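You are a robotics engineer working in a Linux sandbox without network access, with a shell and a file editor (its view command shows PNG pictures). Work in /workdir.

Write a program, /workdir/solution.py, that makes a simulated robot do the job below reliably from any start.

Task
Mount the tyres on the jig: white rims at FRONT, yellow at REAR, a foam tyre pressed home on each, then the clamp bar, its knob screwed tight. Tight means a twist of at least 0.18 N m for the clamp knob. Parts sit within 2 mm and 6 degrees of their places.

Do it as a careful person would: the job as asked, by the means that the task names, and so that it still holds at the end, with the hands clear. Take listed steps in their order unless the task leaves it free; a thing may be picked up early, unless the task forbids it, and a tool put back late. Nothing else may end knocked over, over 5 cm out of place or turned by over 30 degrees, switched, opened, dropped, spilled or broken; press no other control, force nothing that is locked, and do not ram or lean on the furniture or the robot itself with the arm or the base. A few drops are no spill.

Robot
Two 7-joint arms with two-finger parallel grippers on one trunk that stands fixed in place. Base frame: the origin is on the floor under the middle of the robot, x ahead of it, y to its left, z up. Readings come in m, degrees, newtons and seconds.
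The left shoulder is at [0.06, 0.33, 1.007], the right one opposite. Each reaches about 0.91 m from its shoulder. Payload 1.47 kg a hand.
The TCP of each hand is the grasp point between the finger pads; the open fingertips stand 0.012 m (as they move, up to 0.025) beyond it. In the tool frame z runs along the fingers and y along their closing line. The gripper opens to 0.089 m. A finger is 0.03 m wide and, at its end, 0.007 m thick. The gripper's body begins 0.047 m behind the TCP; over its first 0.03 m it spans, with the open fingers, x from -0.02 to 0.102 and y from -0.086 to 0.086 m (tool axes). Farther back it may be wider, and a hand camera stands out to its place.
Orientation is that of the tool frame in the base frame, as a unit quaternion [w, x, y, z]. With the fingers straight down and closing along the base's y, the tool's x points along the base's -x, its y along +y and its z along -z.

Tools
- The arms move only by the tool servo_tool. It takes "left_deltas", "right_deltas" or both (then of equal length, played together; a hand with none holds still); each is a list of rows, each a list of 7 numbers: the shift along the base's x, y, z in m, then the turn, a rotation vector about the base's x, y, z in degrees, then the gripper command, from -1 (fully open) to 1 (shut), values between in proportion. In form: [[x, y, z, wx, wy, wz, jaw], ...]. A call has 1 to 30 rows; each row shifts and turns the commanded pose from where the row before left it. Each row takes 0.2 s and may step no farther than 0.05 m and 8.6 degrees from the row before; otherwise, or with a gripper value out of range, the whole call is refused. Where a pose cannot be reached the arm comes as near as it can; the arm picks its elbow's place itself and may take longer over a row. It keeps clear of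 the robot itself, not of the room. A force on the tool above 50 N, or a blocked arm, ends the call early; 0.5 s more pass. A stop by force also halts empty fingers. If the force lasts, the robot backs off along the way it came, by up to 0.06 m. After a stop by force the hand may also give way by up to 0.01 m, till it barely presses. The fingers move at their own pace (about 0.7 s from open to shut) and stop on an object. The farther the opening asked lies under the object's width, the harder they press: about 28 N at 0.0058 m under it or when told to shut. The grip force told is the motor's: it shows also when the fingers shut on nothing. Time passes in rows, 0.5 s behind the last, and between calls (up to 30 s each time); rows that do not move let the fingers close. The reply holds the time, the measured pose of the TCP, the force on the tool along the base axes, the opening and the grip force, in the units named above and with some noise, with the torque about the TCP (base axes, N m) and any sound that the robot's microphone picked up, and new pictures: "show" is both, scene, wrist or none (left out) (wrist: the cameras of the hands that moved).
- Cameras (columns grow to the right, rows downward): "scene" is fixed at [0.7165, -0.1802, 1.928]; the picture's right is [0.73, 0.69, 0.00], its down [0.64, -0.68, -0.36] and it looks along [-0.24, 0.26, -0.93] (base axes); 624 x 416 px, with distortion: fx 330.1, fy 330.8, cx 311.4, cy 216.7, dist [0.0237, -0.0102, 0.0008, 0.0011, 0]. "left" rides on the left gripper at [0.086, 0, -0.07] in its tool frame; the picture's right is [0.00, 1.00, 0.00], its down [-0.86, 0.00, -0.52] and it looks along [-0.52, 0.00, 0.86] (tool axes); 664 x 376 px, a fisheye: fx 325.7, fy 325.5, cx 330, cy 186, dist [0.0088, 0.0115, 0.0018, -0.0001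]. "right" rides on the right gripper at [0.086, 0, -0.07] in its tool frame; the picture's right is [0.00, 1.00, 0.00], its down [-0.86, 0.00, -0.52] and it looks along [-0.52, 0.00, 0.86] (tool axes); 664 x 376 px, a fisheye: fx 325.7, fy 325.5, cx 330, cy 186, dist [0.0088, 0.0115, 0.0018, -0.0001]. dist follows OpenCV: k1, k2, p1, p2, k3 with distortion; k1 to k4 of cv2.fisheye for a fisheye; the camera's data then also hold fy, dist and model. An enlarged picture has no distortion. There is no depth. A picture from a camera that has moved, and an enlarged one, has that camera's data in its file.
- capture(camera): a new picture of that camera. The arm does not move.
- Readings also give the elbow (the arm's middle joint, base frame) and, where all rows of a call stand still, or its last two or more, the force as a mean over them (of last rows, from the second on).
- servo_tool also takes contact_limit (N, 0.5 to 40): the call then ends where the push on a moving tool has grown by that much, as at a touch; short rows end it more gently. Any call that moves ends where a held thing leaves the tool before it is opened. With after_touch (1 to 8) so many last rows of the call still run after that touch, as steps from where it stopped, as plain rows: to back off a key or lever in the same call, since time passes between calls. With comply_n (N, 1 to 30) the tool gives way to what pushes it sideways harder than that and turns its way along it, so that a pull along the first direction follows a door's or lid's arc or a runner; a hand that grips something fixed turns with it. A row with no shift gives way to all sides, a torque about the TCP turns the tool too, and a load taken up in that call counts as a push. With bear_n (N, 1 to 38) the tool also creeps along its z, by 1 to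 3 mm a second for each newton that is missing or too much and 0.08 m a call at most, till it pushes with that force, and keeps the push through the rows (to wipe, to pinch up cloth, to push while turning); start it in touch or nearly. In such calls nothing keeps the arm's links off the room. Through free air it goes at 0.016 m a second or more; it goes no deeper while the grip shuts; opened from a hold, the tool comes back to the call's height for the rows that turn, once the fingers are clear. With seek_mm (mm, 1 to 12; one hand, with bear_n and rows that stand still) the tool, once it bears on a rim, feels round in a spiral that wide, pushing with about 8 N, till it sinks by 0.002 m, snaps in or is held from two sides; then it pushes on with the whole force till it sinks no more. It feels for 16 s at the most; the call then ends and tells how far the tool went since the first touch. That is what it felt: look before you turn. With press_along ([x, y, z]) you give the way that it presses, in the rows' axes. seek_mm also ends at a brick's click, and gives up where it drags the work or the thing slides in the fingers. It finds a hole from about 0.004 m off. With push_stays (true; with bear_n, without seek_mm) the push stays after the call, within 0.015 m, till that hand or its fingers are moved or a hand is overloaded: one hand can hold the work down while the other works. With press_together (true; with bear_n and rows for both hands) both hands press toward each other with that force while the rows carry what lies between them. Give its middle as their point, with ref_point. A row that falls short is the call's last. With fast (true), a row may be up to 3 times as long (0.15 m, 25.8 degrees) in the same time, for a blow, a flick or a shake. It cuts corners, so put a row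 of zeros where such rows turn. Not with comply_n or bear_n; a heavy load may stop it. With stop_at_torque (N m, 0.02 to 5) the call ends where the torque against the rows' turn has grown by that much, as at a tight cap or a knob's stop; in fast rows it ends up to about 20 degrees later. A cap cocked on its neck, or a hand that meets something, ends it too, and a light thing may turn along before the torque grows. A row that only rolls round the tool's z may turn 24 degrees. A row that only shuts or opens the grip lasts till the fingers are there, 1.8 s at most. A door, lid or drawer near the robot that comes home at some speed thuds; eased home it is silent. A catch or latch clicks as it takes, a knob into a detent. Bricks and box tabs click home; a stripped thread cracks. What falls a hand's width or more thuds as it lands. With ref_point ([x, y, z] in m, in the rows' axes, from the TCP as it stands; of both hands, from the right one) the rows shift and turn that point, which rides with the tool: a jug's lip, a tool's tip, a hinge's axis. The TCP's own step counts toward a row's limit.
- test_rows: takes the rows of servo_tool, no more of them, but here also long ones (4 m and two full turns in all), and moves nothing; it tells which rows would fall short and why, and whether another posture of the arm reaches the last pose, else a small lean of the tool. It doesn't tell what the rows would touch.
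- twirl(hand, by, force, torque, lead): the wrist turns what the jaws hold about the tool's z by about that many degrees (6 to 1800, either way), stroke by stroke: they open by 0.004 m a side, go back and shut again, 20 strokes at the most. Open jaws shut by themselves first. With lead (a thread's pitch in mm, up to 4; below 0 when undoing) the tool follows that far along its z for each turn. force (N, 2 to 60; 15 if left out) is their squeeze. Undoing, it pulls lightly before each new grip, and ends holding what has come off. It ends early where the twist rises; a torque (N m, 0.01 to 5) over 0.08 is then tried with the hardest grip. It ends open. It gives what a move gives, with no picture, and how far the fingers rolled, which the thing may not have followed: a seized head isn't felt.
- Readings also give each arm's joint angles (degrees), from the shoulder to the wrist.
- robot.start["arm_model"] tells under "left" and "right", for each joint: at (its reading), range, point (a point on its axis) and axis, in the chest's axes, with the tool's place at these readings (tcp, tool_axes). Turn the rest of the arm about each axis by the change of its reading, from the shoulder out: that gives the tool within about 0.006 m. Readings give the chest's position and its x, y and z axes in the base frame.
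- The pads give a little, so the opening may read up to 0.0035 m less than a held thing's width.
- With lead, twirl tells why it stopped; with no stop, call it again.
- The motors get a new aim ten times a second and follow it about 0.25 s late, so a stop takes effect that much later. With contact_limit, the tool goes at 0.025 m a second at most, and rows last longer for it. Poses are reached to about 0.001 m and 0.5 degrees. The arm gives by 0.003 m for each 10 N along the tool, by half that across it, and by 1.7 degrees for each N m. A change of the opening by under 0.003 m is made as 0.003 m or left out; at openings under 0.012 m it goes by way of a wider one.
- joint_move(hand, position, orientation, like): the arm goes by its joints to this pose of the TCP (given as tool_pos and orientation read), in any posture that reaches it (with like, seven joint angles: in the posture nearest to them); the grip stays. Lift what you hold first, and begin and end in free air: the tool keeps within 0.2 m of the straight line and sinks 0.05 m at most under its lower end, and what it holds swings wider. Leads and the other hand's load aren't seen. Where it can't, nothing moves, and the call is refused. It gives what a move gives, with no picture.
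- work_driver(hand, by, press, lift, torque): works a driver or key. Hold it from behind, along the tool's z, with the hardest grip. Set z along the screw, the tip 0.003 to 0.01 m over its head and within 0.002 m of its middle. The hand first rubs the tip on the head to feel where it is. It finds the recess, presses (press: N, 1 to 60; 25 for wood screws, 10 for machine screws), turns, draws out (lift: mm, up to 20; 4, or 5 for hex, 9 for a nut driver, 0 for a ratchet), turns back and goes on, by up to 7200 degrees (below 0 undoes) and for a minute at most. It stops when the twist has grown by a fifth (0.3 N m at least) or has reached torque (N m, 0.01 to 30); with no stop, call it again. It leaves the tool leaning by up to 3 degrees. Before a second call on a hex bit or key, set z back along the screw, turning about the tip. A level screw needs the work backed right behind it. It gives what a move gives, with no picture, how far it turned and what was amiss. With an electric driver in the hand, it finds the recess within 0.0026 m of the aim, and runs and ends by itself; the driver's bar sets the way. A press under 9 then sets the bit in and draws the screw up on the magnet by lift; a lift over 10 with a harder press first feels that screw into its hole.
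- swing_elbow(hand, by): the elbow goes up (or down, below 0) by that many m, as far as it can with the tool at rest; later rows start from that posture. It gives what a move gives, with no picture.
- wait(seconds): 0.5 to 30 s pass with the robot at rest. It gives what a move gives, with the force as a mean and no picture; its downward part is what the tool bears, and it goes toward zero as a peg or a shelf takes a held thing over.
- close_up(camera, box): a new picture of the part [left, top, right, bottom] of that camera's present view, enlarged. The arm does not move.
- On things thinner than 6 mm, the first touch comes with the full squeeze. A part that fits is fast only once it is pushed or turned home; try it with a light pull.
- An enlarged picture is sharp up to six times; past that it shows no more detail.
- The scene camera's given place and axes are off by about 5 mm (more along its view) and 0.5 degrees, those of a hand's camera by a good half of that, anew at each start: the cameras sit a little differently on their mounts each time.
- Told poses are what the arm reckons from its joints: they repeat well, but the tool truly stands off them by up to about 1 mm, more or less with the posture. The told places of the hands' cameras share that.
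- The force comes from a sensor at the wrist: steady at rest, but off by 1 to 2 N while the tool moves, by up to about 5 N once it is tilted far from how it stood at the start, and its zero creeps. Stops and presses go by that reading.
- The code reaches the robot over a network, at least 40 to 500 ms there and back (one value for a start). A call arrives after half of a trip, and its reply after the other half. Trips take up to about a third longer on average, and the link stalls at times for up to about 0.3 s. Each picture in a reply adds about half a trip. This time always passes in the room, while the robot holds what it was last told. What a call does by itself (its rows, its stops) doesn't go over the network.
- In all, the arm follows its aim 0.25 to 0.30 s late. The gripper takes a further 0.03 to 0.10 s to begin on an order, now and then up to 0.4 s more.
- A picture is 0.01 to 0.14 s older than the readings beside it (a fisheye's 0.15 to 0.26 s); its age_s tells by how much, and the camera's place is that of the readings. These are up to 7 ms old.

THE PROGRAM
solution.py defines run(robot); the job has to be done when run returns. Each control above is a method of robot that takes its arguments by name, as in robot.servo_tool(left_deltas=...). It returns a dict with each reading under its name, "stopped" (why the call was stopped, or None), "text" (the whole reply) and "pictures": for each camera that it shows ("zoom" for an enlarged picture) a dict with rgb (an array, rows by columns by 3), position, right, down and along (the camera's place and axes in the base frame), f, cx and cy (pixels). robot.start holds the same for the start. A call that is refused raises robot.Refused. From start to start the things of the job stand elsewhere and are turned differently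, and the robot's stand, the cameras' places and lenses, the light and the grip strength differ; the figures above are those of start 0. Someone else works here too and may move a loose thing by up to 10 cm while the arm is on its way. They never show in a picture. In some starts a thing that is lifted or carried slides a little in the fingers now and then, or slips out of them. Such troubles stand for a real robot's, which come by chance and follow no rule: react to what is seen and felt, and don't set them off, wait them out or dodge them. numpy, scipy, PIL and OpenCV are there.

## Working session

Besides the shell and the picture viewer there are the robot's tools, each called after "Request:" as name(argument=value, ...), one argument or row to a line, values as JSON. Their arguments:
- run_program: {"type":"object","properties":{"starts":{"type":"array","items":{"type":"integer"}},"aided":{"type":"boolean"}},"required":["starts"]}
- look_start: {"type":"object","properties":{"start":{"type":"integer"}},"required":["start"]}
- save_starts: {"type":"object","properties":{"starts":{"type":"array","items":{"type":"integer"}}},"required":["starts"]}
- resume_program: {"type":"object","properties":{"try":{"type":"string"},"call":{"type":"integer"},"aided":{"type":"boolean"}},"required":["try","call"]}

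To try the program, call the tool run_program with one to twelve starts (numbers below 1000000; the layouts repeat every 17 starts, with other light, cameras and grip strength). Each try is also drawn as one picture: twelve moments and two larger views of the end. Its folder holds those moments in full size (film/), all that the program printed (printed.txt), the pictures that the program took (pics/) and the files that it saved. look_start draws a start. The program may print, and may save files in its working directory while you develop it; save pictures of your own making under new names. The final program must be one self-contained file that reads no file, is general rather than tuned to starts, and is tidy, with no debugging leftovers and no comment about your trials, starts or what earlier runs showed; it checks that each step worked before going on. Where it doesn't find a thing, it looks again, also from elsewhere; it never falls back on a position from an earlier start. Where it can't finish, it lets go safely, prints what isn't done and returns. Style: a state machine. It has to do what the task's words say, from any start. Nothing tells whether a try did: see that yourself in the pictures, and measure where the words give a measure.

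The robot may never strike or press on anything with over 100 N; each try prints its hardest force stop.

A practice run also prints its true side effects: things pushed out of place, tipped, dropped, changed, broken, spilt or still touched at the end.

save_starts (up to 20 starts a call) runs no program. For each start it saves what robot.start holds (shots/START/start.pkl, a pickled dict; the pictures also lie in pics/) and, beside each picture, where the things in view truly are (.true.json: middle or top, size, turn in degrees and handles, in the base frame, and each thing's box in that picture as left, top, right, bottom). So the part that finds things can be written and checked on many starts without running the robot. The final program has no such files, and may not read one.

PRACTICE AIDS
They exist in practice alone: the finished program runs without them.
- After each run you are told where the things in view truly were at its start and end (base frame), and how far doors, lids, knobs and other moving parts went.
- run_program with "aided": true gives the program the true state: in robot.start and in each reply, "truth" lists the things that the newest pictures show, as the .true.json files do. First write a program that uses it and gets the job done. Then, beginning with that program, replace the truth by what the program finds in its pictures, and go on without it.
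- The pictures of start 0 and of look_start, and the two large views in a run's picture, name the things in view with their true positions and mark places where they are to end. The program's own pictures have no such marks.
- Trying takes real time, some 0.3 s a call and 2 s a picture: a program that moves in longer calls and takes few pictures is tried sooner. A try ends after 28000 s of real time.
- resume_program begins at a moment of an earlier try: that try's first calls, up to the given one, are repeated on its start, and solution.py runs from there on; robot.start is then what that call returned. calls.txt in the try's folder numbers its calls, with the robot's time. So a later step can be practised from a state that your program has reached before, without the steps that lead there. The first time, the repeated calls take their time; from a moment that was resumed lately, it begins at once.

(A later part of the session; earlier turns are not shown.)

```bash
cd /workdir; ls; wc -l src/*; cat mk.sh; cat src/a_head.py src/b_things.py src/c_view.py
```

```text
ev1.py
ev2.py
geo.py
kin.py
lib0.py
lib1.py
mk.sh
mont.py
mount3.npy
mount3b.npy
obs3.pkl
pics
runs
shots
solution.py
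src
start0
sub.py
t1.py
t10.py
t11.py
t12.py
t13.py
t14.py
t2.py
t3.py
t4.py
t5.py
t6.py
t7.py
t8.py
t9.py
v
   79 src/a_head.py
   96 src/b_things.py
  148 src/c_view.py
  139 src/d_parts.py
  157 src/e_arm.py
  121 src/f_plan.py
  381 src/g_job.py
   27 src/x_collect.py
   43 src/x_debug.py
 1191 total
#!/bin/bash
cd /workdir/src
cat a_head.py b_things.py c_view.py d_parts.py e_arm.py f_plan.py g_job.py > ../solution.py
[ "$1" = final ] || cat x_debug.py >> ../solution.py
cd .. && python3 -c "import solution" && wc -l solution.py
"""Mount four rims, four foam tyres, the clamp bar and its knob on the tyre jig.

Each hand camera is calibrated on the jig's lettering. Every part is then found,
picked up, measured in the fingers against that lettering, lowered by feel and
checked. Lengths are in metres, angles in degrees, poses are 4 x 4 matrices.
"""
import copy
import enum
import functools
import itertools
from dataclasses import dataclass

import cv2
import numpy as np
from scipy.optimize import least_squares
from scipy.spatial.transform import Rotation

MM = 1e-3


class Trouble(Exception):
    """A step did not work."""


# ---------------------------------------------------------------- geometry

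def turn(vector):
    return Rotation.from_rotvec(vector, degrees=True).as_matrix()


def turn_vector(matrix):
    return Rotation.from_matrix(matrix).as_rotvec(degrees=True)


def spin(angle):
    return turn([0, 0, angle])


def wrap(angle, period=360):
    return (angle + period / 2) % period - period / 2


def pose(place, axes=np.eye(3)):
    result = np.eye(4)
    result[:3, :3], result[:3, 3] = axes, place
    return result


def carry(frame, points):
    """Points of a frame, in the frame's parent."""
    return np.asarray(points) @ frame[:3, :3].T + frame[:3, 3]


def raised(frame, height):
    return pose([0, 0, height]) @ frame


def turned_about(frame, vector, point):
    matrix = turn(vector)
    return pose(point - matrix @ point, matrix) @ frame


def heading_of(frame):
    return np.degrees(np.arctan2(frame[1, 0], frame[0, 0]))


def tilt_of(frame):
    return np.degrees(np.arccos(np.clip(frame[2, 2], -1, 1)))


def apart(first, second):
    """Level distance between two poses."""
    return np.linalg.norm(first[:2, 3] - second[:2, 3])


def attitude(heading, lean):
    """Tool axes: the camera stands toward heading and the fingers lean that way."""
    return spin(heading) @ turn([0, -lean, 0]) @ np.diag([1.0, -1.0, -1.0])


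# ---------------------------------------------------------------- the things

TOP, OUTSIDE, INSIDE = range(3)     # where an edge lies, which decides when it is hidden


def circle(radius, height, count, where, middle=(0, 0)):
    """Rows of an outline: point (mm), tangent, where."""
    angle = (np.arange(count) + 0.5) * 2 * np.pi / count
    cos, sin, one = np.cos(angle), np.sin(angle), np.ones(count)
    return np.column_stack([middle[0] + radius * cos, middle[1] + radius * sin, height * one,
                            -sin, cos, 0 * one, where * one])


def line(start, end, count):
    rest = np.r_[np.subtract(end, start) / np.linalg.norm(np.subtract(end, start)), TOP]
    return np.column_stack([np.linspace(start, end, count), np.tile(rest, (count, 1))])


@dataclass(frozen=True, eq=False)
class Shape:
    """A part's measures. Its frame lies in the middle of its underside."""
    outline: np.ndarray
    height: float
    width: float            # between the fingers
    mouth: float            # radius of the opening through which inner edges show
    rings: tuple            # radii of the top face's edges
    symmetry: float         # it looks the same when turned by this much; 0 if round
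    floor: float            # the fingertips stay this far above its underside
    bite: float             # from the fingertips to the middle of the grip
    grips: tuple            # shifts of the grip (mm), the best first
    length: float = 0.0     # of its straight middle line, along its x


RIM = Shape(
    outline=np.vstack(
        [circle(23.8, 26, 60, TOP), circle(22.53, 26, 60, TOP), circle(2.46, 18.86, 12, INSIDE),
         circle(27, 0, 60, OUTSIDE), circle(27, 1.52, 60, OUTSIDE)]
        + [circle(4.35, 18.86, 20, INSIDE, spin(60 * k)[:2, 0] * 15.54) for k in range(6)]),
    height=26 * MM, width=50 * MM, mouth=22.5 * MM, rings=(22.5, 24.5),
    symmetry=60, floor=5 * MM, bite=9 * MM, grips=((0, 0, 0), (0, 0, 9)))
TYRE = Shape(
    outline=np.vstack(
        [circle(26.16, 24, 60, TOP), circle(29.5, 24, 60, TOP), circle(25.14, 23, 60, INSIDE),
         circle(25.14, 1, 60, INSIDE), circle(31, 22.5, 60, OUTSIDE), circle(31, 1.5, 60, OUTSIDE)]),
    height=24 * MM, width=62 * MM, mouth=26.1 * MM, rings=(25.5, 30.5),
    symmetry=0, floor=4 * MM, bite=9 * MM, grips=((0, 0, 0), (0, 0, 10)))
BAR = Shape(
    outline=np.vstack(
        [line([-165, side * 10.95, 9.9], [165, side * 10.95, 9.9], 67) for side in (-1, 1)]
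        + [line([side * 169.8, -7, 9.9], [side * 169.8, 7, 9.9], 8) for side in (-1, 1)]
        + [circle(3.3, 9.8, 20, TOP, (side * 162, 0)) for side in (-1, 1)]
        + [circle(3.6, 9.8, 40, TOP)]),
    height=10 * MM, width=22 * MM, mouth=0.0, rings=(),
    symmetry=180, floor=2 * MM, bite=4 * MM, length=318 * MM,
    grips=((0, 0, 0), (30, 0, 0), (-30, 0, 0), (55, 0, 0), (-55, 0, 0)))
KNOB = Shape(
    outline=np.vstack(
        [circle(14.6, 20, 90, TOP), circle(3.78, 20, 24, TOP), circle(3.26, 19.47, 24, INSIDE),
         circle(14.6, 5.8, 60, OUTSIDE)]),
    height=20 * MM, width=30 * MM, mouth=3.8 * MM, rings=(14.6,),
    symmetry=0, floor=4 * MM, bite=9 * MM, grips=((0, 0, 0), (0, 0, 9)))
SHAPES = {'white rim': RIM, 'yellow rim': RIM, 'foam tyre': TYRE, 'clamp bar': BAR, 'clamp knob': KNOB}

# The jig's frame lies on its plate at the foot of the stud, with y toward FRONT.
PLATE_SIZE = (340 * MM, 80 * MM)
PLATE_MIDDLE = -4.5 * MM
PLATE_HEIGHT = 12 * MM
STUD_TOP, PIN_TOP, AXLE_TOP, WHEEL_TOP = 49.5 * MM, 39.5 * MM, 22 * MM, 26 * MM
PIN_Y = 162 * MM
PEGS = {'FRONT outer': 124.3 * MM, 'FRONT inner': 46.1 * MM,
        'REAR inner': -46.1 * MM, 'REAR outer': -124.3 * MM}
THREAD_PITCH, THREAD_LENGTH = 1 * MM, 6 * MM
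# FRONT, TYRE JIG and REAR: the centroid (mm) and area (square mm) of the letters that stand alone.
LETTERS = np.array([
    [-37.00, 106.00, 39], [-37.58, 96.24, 56], [-37.92, 85.57, 53], [-37.94, 75.23, 49],
    [-36.64, 65.97, 32], [-38.19, 6.90, 34], [-38.44, 0.04, 30], [-38.77, -10.05, 20],
    [-38.42, -13.81, 12], [-38.54, -19.01, 31], [-37.62, -69.79, 57], [-37.98, -79.25, 51],
    [-38.32, -89.79, 47], [-37.62, -99.75, 57]])
LETTER_POINTS = np.column_stack([LETTERS[:, :2] * MM, np.zeros(len(LETTERS))])
LETTER_ROW = np.array([-38 * MM, 0, 0])
BENCH_HEIGHT = 0.82     # only to rectify the first pictures; the calibration measures it


@dataclass(eq=False)
class Part:
    name: str
    frame: np.ndarray

    @property
    def shape(self):
        return SHAPES[self.name]

    def overlaps(self, other):
        return apart(self.frame, other.frame) < 0.35 * (self.shape.width + other.shape.width)


# ---------------------------------------------------------------- pictures

class View:
    """An enlarged, undistorted picture and its camera."""

    def __init__(self, picture):
        self.rgb = np.ascontiguousarray(picture['rgb'])
        self.eye = np.array(picture['position'], float)
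        self.axes = Rotation.from_matrix([picture[k] for k in ('right', 'down', 'along')]).as_matrix()
        self.focal = np.array([picture['f'], picture.get('fy', picture['f'])])
        self.centre = np.array([picture['cx'], picture['cy']]) - 0.5

    def corrected(self, mount):
        """The same view with the camera shifted (mm) and turned in its own axes."""
        view = copy.copy(self)
        view.eye = self.eye + self.axes.T @ mount[:3] * MM
        view.axes = turn(mount[3:]) @ self.axes
        return view

    def pixels(self, points):
        seen = (points - self.eye) @ self.axes.T
        return seen[..., :2] / np.maximum(seen[..., 2:], 1e-4) * self.focal + self.centre

    def shows(self, pixels, margin=3):
        return ((pixels > margin) & (pixels < np.array(self.rgb.shape[1::-1]) - margin)).all(-1)

    def on_level(self, pixels, height):
        slope = (pixels - self.centre) / self.focal
        rays = np.concatenate([slope, np.ones_like(slope[..., :1])], -1) @ self.axes
        return self.eye + rays * (height - self.eye[2]) / rays[..., 2:]

    def pixel_size(self, point):
        return max((point - self.eye) @ self.axes[2], 0.02) / self.focal[0]

    def plan(self, frame, half_size, cell):
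        """The picture laid onto the plane of a frame, and the frame's points for its cells."""
        x, y = np.meshgrid(*[np.arange(-half, half, cell) for half in half_size])
        points = np.dstack([x, y, np.zeros_like(x)])
        blur = max(0.4 * cell / self.pixel_size(frame[:3, 3]), 0.3)
        smooth = cv2.GaussianBlur(self.rgb.astype(np.float32), (0, 0), blur)
        return sample(smooth, self.pixels(carry(frame, points))), points

    def tone(self):
        return tone_of(self.rgb)

    def edges(self):
        return edge_field(self.tone)


def sample(image, pixels):
    pixels = pixels.astype(np.float32)
    return cv2.remap(image, pixels[..., 0], pixels[..., 1], cv2.INTER_LINEAR)


def tone_of(rgb):
    return cv2.GaussianBlur(np.sqrt(rgb.astype(np.float32) + 4), (0, 0), 0.8)


def edge_field(tone):
    """Each pixel's edge normal as a doubled angle; clear edges have length 1, faint or not."""
    across, down = cv2.Sobel(tone, -1, 1, 0), cv2.Sobel(tone, -1, 0, 1)
    energy = (across ** 2 + down ** 2).sum(2)
    grain = np.median(energy[energy > 1e-6]) if (energy > 1e-6).any() else 1.0
    field = np.dstack([(across ** 2 - down ** 2).sum(2), (2 * across * down).sum(2)])
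    return (field / (energy + 4 * grain)[..., None]).astype(np.float32)


def best_slab(field, points, size, flank):
    """Where a map is high on an oblong and low all round it: (contrast, place, heading)."""
    cell = points[0, 1, 0] - points[0, 0, 0]
    length, width, flank = (int(round(x / cell)) | 1 for x in (*size, flank))
    rows, columns = field.shape
    side = int(np.hypot(rows, columns))
    best = (-np.inf, None, 0)
    for heading in np.arange(-90, 90, 1.5):
        warp = cv2.getRotationMatrix2D((columns / 2, rows / 2), heading, 1)
        warp[:, 2] += (side - columns) / 2, (side - rows) / 2
        level = cv2.warpAffine(field, warp, (side, side))
        thirds = cv2.blur(level, (length // 3 | 1, width))
        inside = np.minimum.reduce([np.roll(thirds, k * (length // 3), 1) for k in (-1, 0, 1)])
        sides, ends = cv2.blur(level, (length, flank)), cv2.blur(level, (flank, width))
        sides = np.maximum(*[np.roll(sides, k * ((width + flank) // 2), 0) for k in (-1, 1)])
        ends = sum(np.roll(ends, k * ((length + flank) // 2), 1) for k in (-1, 1))
        _, contrast, _, at = cv2.minMaxLoc(inside - sides - 0.1 * ends)
        if contrast > best[0]:
            cells = cv2.invertAffineTransform(warp) @ [*at, 1]
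            best = (contrast, points[0, 0] + np.r_[cells * cell, 0], heading)
    return best


# ---------------------------------------------------------------- finding the jig

def spot_jig(view):
    """The rough frame of the blue plate, or None."""
    level = pose(view.on_level(np.array(view.rgb.shape[1::-1]) / 2, BENCH_HEIGHT + PLATE_HEIGHT))
    rgb, points = view.plan(level, (0.55, 0.55), 3 * MM)
    blue = rgb[..., 2] - rgb[..., 0] / 2
    contrast, place, heading = best_slab(np.clip(blue / 70 - 1, 0, 1), points, PLATE_SIZE, 15 * MM)
    if contrast < 0.25:
        return None
    return pose(carry(level, place), spin(wrap(heading - 90, 180))) @ pose([-PLATE_MIDDLE, 0, 0])


def read_letters(view, jig, slack):
    """The letters seen within slack of their expected places: (indices, pixels)."""
    cell = 0.15 * MM
    rgb, points = view.plan(jig @ pose(LETTER_ROW), (slack + 9 * MM, slack + 116 * MM), cell)
    red = rgb[..., 0]
    ground = cv2.morphologyEx(red, cv2.MORPH_OPEN, np.ones((21, 21)))
    paint = cv2.dilate(red - ground, np.ones((21, 21)))
    mask = (red - ground > paint / 2) & (paint > 20)
    _, _, stats, centroids = cv2.connectedComponentsWithStats(mask.astype(np.uint8))
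    blobs = points[0, 0] + LETTER_ROW + np.column_stack([centroids * cell, np.zeros(len(stats))])
    ratio = (stats[:, 4] * (cell / MM) ** 2)[:, None] / LETTERS[:, 2]
    blob, letter = np.nonzero((np.abs(np.log(ratio + 1e-9)) < 0.25)
                              & (stats[:, 2:4].max(1) * cell < 13 * MM)[:, None]
                              & (np.linalg.norm(blobs[:, None] - LETTER_POINTS, axis=2) < slack))
    # Any two matches fix a shift, turn and scale; keep the one that most others agree with.
    seen, known = blobs[blob] @ [1, 1j, 0], LETTER_POINTS[letter] @ [1, 1j, 0]
    first, second = np.nonzero(letter[:, None] < letter)
    factor = (seen[second] - seen[first]) / (known[second] - known[first])
    agree = np.abs(seen[first, None] + factor[:, None] * (known - known[first, None]) - seen) < 0.6 * MM
    agree &= (np.abs(factor - 1) < 0.01 + 3 * slack)[:, None]
    chosen = agree[agree.sum(1).argmax()] if agree.any() else []
    return letter[chosen], view.pixels(carry(jig, blobs[blob[chosen]]))


def fit_jig(readings, jig, leeway, mount_leeway=1e-3):
    """The jig's frame and the camera's mounting error that explain the letters read.

    readings: (view, indices, pixels); leeway: how far (mm) the jig may lie from its guess.
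    """
    def frame(x):
        return pose(jig[:3, 3] + x[:3] * MM, spin(x[3]) @ jig[:3, :3])

    def misses(x):
        places = carry(frame(x), LETTER_POINTS)
        return np.concatenate([(view.corrected(x[4:]).on_level(pixels, places[0, 2])
                                - places[letters])[:, :2].ravel() / MM
                               for view, letters, pixels in readings])

    spread = np.r_[leeway * np.array([1, 1, 0.7, 0.2]), mount_leeway * np.array([1, 1, 1, 0.1, 0.1, 0.1])]
    x = least_squares(lambda x: np.r_[misses(x * spread) / 0.2, x], np.zeros(10), loss='soft_l1').x * spread
    return frame(x), x[4:], np.median(np.abs(misses(x)))
```

```bash
cd /workdir; cat src/d_parts.py src/e_arm.py
```

```text
# ---------------------------------------------------------------- finding the parts

WELL_SEEN = 0.7     # support that proves a part to be there
STILL_SEEN = 0.55   # and that which confirms one that is expected


def outline_seen(view, shape, frame):
    """The outline's points that the camera can see (part's frame), their pixels and edge normals."""
    points, tangents, where = shape.outline[:, :3] * MM, shape.outline[:, 3:6], shape.outline[:, 6]
    sight = carry(np.linalg.inv(frame), view.eye) - points
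    crossing = points + sight * ((shape.height - points[:, 2]) / sight[:, 2])[:, None]
    pixels = view.pixels(carry(frame, points))
    visible = view.shows(pixels) & np.select(
        [where == OUTSIDE, where == INSIDE],
        [(points * sight)[:, :2].sum(1) > 0, np.linalg.norm(crossing[:, :2], axis=1) < shape.mouth - 0.4 * MM],
        True)
    along = view.pixels(carry(frame, points + tangents * 0.1 * MM)) - pixels
    normals = along[:, ::-1] * [1, -1] / (np.linalg.norm(along, axis=1, keepdims=True) + 1e-9)
    return points[visible], pixels[visible], normals[visible]


def support(view, field, shape, frame, shifts=np.zeros((1, 3))):
    """For each shift of the part, how well the picture's edges bear its outline out (1 at best)."""
    points, _, normals = outline_seen(view, shape, frame)
    if len(points) < 0.2 * len(shape.outline):
        return np.zeros(len(shifts))
    doubled = np.column_stack([normals[:, 0] ** 2 - normals[:, 1] ** 2, 2 * normals.prod(1)])
    found = sample(field, view.pixels(carry(frame, points) + shifts[:, None]))
    return (found * doubled).sum(2).mean(1)


def nearest_edges(view, pixels, normals, window):
    """For each outline pixel the likeliest edge along its normal, and whether there is one."""
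    offsets = np.arange(-window - 1, window + 1.01, 0.5)
    profile = sample(view.tone, pixels[:, None] + normals[:, None] * offsets[:, None])
    slope = np.linalg.norm(profile[:, 2:] - profile[:, :-2], axis=2)
    before, at, after = slope[:, :-2], slope[:, 1:-1], slope[:, 2:]
    merit = np.sqrt(at) * np.exp(-0.5 * (offsets[2:-2] / (0.6 * window)) ** 2)
    merit *= (at > before) & (at >= after) & (at > 0.1)
    exact = offsets[2:-2] + 0.25 * (before - after) / np.minimum(before - 2 * at + after, -1e-6)
    best = exact[np.arange(len(pixels)), merit.argmax(1)]
    return pixels + normals * best[:, None], merit.max(1) > 0


def locate(view, shape, guess, leeway, heading=0.0):
    """Fit a part to a picture: (frame, support).

    leeway: how far it may be off its guess along (mm) and about the level axes that face heading.
    """
    axes, middle = spin(heading), carry(guess, [0, 0, shape.height / 2])
    leeway = np.array(leeway, float)

    def frame(x):
        return pose(axes @ x[:3] * MM) @ turned_about(guess, axes @ x[3:], middle)

    pixel = view.pixel_size(middle) / MM
    step = max(0.8, 1.5 * pixel)
    swing = np.degrees(step * MM / max(shape.width / 2, shape.length / 4))
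    turns = leeway[3:] * [1, 1, shape.symmetry > 0]
    shifts, turns = grid(leeway[:3], step), grid(turns, 2 * swing)
    field = cv2.GaussianBlur(view.edges, (0, 0), 0.5 * step / pixel)
    scores = np.array([support(view, field, shape, frame(np.r_[0, 0, 0, t]), shifts @ axes.T * MM) for t in turns])
    fits = []
    for _ in range(3):
        t, s = np.unravel_index(scores.argmax(), scores.shape)
        x = np.r_[shifts[s], turns[t]]
        scores[:, np.linalg.norm(shifts - shifts[s], axis=1) < 1.9 * step] = -1
        for window in (4, 3, 2, 2):
            points, pixels, normals = outline_seen(view, shape, frame(x))
            if len(points) < 10:
                break
            edges, found = nearest_edges(view, pixels, normals, window)

            def misses(x):
                off = ((view.pixels(carry(frame(x), points)) - edges) * normals).sum(1)[found] * 5 / window
                return np.r_[np.sign(off) * np.sqrt(np.log1p(off ** 2)), x / leeway]

            x = least_squares(misses, x, max_nfev=8).x
        fits.append((frame(x), support(view, view.edges, shape, frame(x))[0]))
    return max(fits, key=lambda fit: fit[1])


def grid(spans, step):
    """All points, step apart, of a box round zero."""
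    sides = [np.arange(-(span // step), span // step + 1) * step for span in spans]
    return np.stack(np.meshgrid(*sides), -1).reshape(-1, len(spans))


def name_by_colour(view, shape, frame):
    """The name that suits a fitted part's colour, or None."""
    radius = {RIM: 9, TYRE: 28, KNOB: 9, BAR: 7}[shape]
    face, around = (np.median(sample(view.rgb, view.pixels(carry(frame, ring[None, :, :3] * MM)))[0], axis=0)
                    for ring in (circle(radius, shape.height / MM - 7 * (shape is RIM), 40, TOP),
                                 circle(60, 0, 60, TOP)))
    red, green, blue = face
    pale = face.min() > 0.7 * face.max()
    if shape is RIM and blue < 0.75 * min(red, green):
        return 'yellow rim'
    if shape in (RIM, BAR) and pale and green > 1.15 * around[1]:
        return 'white rim' if shape is RIM else 'clamp bar'
    if shape is TYRE and pale and green < 1.6 * around[1]:
        return 'foam tyre'
    if shape is KNOB and max(green, blue) < 0.8 * red:
        return 'clamp knob'
    return None


def likely_places(view, shape, area, half_size):
    """Rough frames of whatever resembles a shape on an area of the bench."""
    level = raised(area, shape.height)
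    if shape is BAR:
        rgb, points = view.plan(level, half_size, 2 * MM)
        grey = rgb.min(2)
        ground = np.median(grey[grey > 0]) if grey.any() else 1.0
        contrast, place, heading = best_slab(np.clip(2 * grey / ground - 2.3, 0, 1), points,
                                             (BAR.length + BAR.width, BAR.width), 6 * MM)
        return [area @ pose(place, spin(heading))] if contrast > 0.15 else []
    rgb, points = view.plan(level, half_size, 1 * MM)
    field = edge_field(tone_of(rgb))
    spots = grid([34, 34], 1).reshape(69, 69, 2) @ [1, 1j]
    kernel = sum(np.exp(-0.5 * (np.abs(spots) - radius) ** 2) for radius in shape.rings)
    kernel = kernel * np.exp(2j * np.angle(spots)) / kernel.sum()
    match = cv2.filter2D(field[..., 0], -1, kernel.real) + cv2.filter2D(field[..., 1], -1, kernel.imag)
    peaks = (match == cv2.dilate(match, np.ones((25, 25)))) & (match > 0.25)
    return [area @ pose(place) for place in points[peaks][np.argsort(-match[peaks])[:10]]]


def find_parts(view, shapes, area, half_size):
    """The parts that stand on an area of the bench. Of two in one place the earlier shape wins."""
    found = []
    for shape in shapes:
        fits = [locate(view, shape, guess, (9, 9, 1, 0.3, 0.3, 2 if shape is BAR else 30))
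                for guess in likely_places(view, shape, area, half_size) if name_by_colour(view, shape, guess)]
        for frame, score in sorted(fits, key=lambda fit: -fit[1]):
            part = Part(name_by_colour(view, shape, frame), frame)
            if part.name and score > WELL_SEEN and not any(part.overlaps(other) for other in found):
                found.append(part)
    return found

# ---------------------------------------------------------------- the arms

FULL_OPENING = 88.9 * MM
FINGER_HALF_WIDTH = 15 * MM
WRIST_LENGTH = 0.247        # from the wrist's centre to the TCP
ARM_REACH = 0.718           # from the shoulder to the wrist's centre
ROLL_RANGE = 150            # of the last joint, with some to spare
STIFFNESS = 1.7 / MM        # upright, in newtons


def finger_length(opening):
    """How far the fingertips stand beyond the TCP; they swing on links."""
    return np.sqrt(0.055 ** 2 - (opening / 2 - 0.009) ** 2) - 0.030


class Arm:
    def __init__(self, robot, name):
        self.robot, self.name = robot, name
        self.side = 1 if name == 'left' else -1
        self.shoulder = np.array([0.06, 0.33 * self.side, 1.007])
        self.asked = FULL_OPENING
        self.snaps = 0
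        self.note(robot.start)
        self.lens = robot.start['pictures'][name]
        told = View(self.lens)
        self.camera = np.linalg.inv(self.tool) @ pose(told.eye, told.axes.T)
        self.mount = np.zeros(6)    # the camera's mounting error
        self.jig = None             # the jig's frame by this arm's reckoning
        self.parked = False

    def note(self, reply):
        w, x, y, z = reply[self.name + '_orientation']
        self.tool = pose(reply[self.name + '_tool_pos'], Rotation.from_quat([x, y, z, w]).as_matrix())
        self.force = np.array(reply[self.name + '_force'])
        self.torque = np.array(reply[self.name + '_wrist_torque'])
        self.opening = reply[self.name + '_opening']
        self.stopped = reply.get('stopped')
        self.snaps += 'snap' in reply.get('text', '').partition('heard:')[2]

    def bearing(self, place):
        return np.degrees(np.arctan2(*(place - self.shoulder)[1::-1]))

    def stretch(self, tool):
        """How far a tool pose lies beyond the arm's reach; below 0 within it."""
        return np.linalg.norm(carry(tool, [0, 0, -WRIST_LENGTH]) - self.shoulder) - ARM_REACH

    def reaches(self, tool):
        """Whether the arm takes a tool pose with room left for corrections."""
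        headings = heading_of(tool) - np.array([0, self.bearing(tool[:3, 3])])
        return self.stretch(tool) < -8 * MM and np.abs(headings).max() < ROLL_RANGE

    def within_reach(self, tool):
        """The pose, drawn level toward the shoulder as far as needed."""
        inward = -spin(self.bearing(tool[:3, 3]))[:, 0]
        while self.stretch(tool) > 0:
            tool = pose(inward * 2 * MM) @ tool
        return tool

    def send(self, steps, settle=1, **limits):
        """Play rows of shift and turn; False if something stopped them."""
        self.parked = False
        jaw = float(np.clip(1 - 2 * self.asked / FULL_OPENING, -1, 1))
        rows = [[*map(float, step), jaw] for step in [*steps, *np.zeros((settle, 6))]]
        for first in range(0, len(rows), 30):
            self.note(self.robot.servo_tool(**{self.name + '_deltas': rows[first:first + 30]}, **limits))
            if self.stopped:
                return False
        return True

    def follow(self, goals, stride=0.04, sweep=8, pivot=None, **limits):
        """Go through poses; between two, the tool's point pivot moves along a straight line."""
        pivot = np.zeros(3) if pivot is None else pivot
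        steps, here = [], self.tool
        for goal in goals:
            start, swing = here, heading_of(goal) - heading_of(here)
            rest = turn_vector(start[:3, :3].T @ spin(-swing) @ goal[:3, :3])
            origin, way = carry(start, pivot), carry(goal, pivot) - carry(start, pivot)
            count = int(max(np.linalg.norm(way) / stride, np.hypot(swing, np.linalg.norm(rest)) / sweep)) + 1
            for share in np.arange(1, count + 1) / count:
                axes = spin(swing * share) @ start[:3, :3] @ turn(rest * share)
                there = self.within_reach(pose(origin + way * share - axes @ pivot, axes))
                steps.append(np.r_[there[:3, 3] - here[:3, 3], turn_vector(axes @ here[:3, :3].T)])
                here = there
        return self.send(steps, **limits)

    def go(self, *goals, within=4 * MM, lever=0.04, **options):
        """Go through poses in free air, and repeat the last till all within lever of the TCP is near enough."""
        for _ in range(5):
            if not self.follow(goals, **options):
                raise Trouble(f'the {self.name} arm was {self.stopped}')
            goals = goals[-1:]
            shift = (goals[0][:3, 3] - self.tool[:3, 3]) * [1, 1, 0.5]
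            swing = np.radians(turn_vector(goals[0][:3, :3] @ self.tool[:3, :3].T)) * [0.04, 0.04, lever]
            miss = max(np.linalg.norm(shift), np.linalg.norm(swing))
            if miss < within:
                return
        if miss > 4 * MM:
            raise Trouble(f'the {self.name} arm falls short of its goal')

    def bear(self, force):
        """Move up or down till the upward force on the tool is about this."""
        for _ in range(4):
            missing = force - self.force[2]
            if abs(missing) < 1.5:
                return
            rows = int(abs(missing) / 3) + 1
            self.send([np.r_[0, 0, -missing / STIFFNESS / rows, 0, 0, 0]] * rows)

    def twist(self, axis):
        """The torque on the tool about the upright through a point."""
        return self.torque[2] + np.cross(self.tool[:3, 3] - axis, self.force)[2]

    def grip(self, opening):
        self.asked = opening
        self.send([np.zeros(6)] * 2)

    def holds(self, width):
        return self.asked < width and abs(self.opening - width) < 4 * MM

    def look(self, point, radius):
        """An enlarged picture of a ball round a point."""
        seen = carry(np.linalg.inv(self.tool @ self.camera), point)
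        aside = np.hypot(*seen[:2]) + 1e-9
        middle = [self.lens['cx'], self.lens['cy']] + self.lens['f'] * np.arctan2(aside, seen[2]) * seen[:2] / aside
        size = np.array(self.lens['rgb'].shape[1::-1])
        half = int(np.clip(self.lens['f'] * np.arctan2(radius, np.linalg.norm(seen)), 60, size[1] // 2))
        middle = np.clip(middle, half, size - half).astype(int)
        reply = self.robot.close_up(camera=self.name, box=[*(middle - half).tolist(), *(middle + half).tolist()])
        return View(reply['pictures']['zoom']).corrected(self.mount)

    def viewpoint(self, point, distance, heading, lean):
        """The tool pose from which the camera looks at a point."""
        axes = attitude(heading, lean)
        return self.within_reach(pose(point - axes @ carry(self.camera, [0, 0, distance]), axes))

    def rest_pose(self):
        return pose([0.32, 0.47 * self.side, 1.1], attitude(-30 * self.side, 0))

    def unfold(self):
        """Take the rest pose with the elbow up and the last joint near its middle."""
        rest = self.rest_pose()
        bearing = self.bearing(rest[:3, 3])
        x, y, z, w = Rotation.from_matrix(rest[:3, :3]).as_quat().tolist()
        like = [-bearing * self.side, 0, 0, 110, 0, 80, (heading_of(rest) - bearing) * self.side]
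        try:
            self.note(self.robot.joint_move(hand=self.name, position=rest[:3, 3].tolist(),
                                            orientation=[w, x, y, z], like=[float(q) for q in like]))
        except self.robot.Refused:
            self.go(rest, within=0.01)
        self.parked = True

    def park(self):
        if not self.parked:
            self.go(self.within_reach(raised(self.tool, max(0, 1.0 - self.tool[2, 3]))), self.rest_pose(), within=0.02)
            self.parked = True
```

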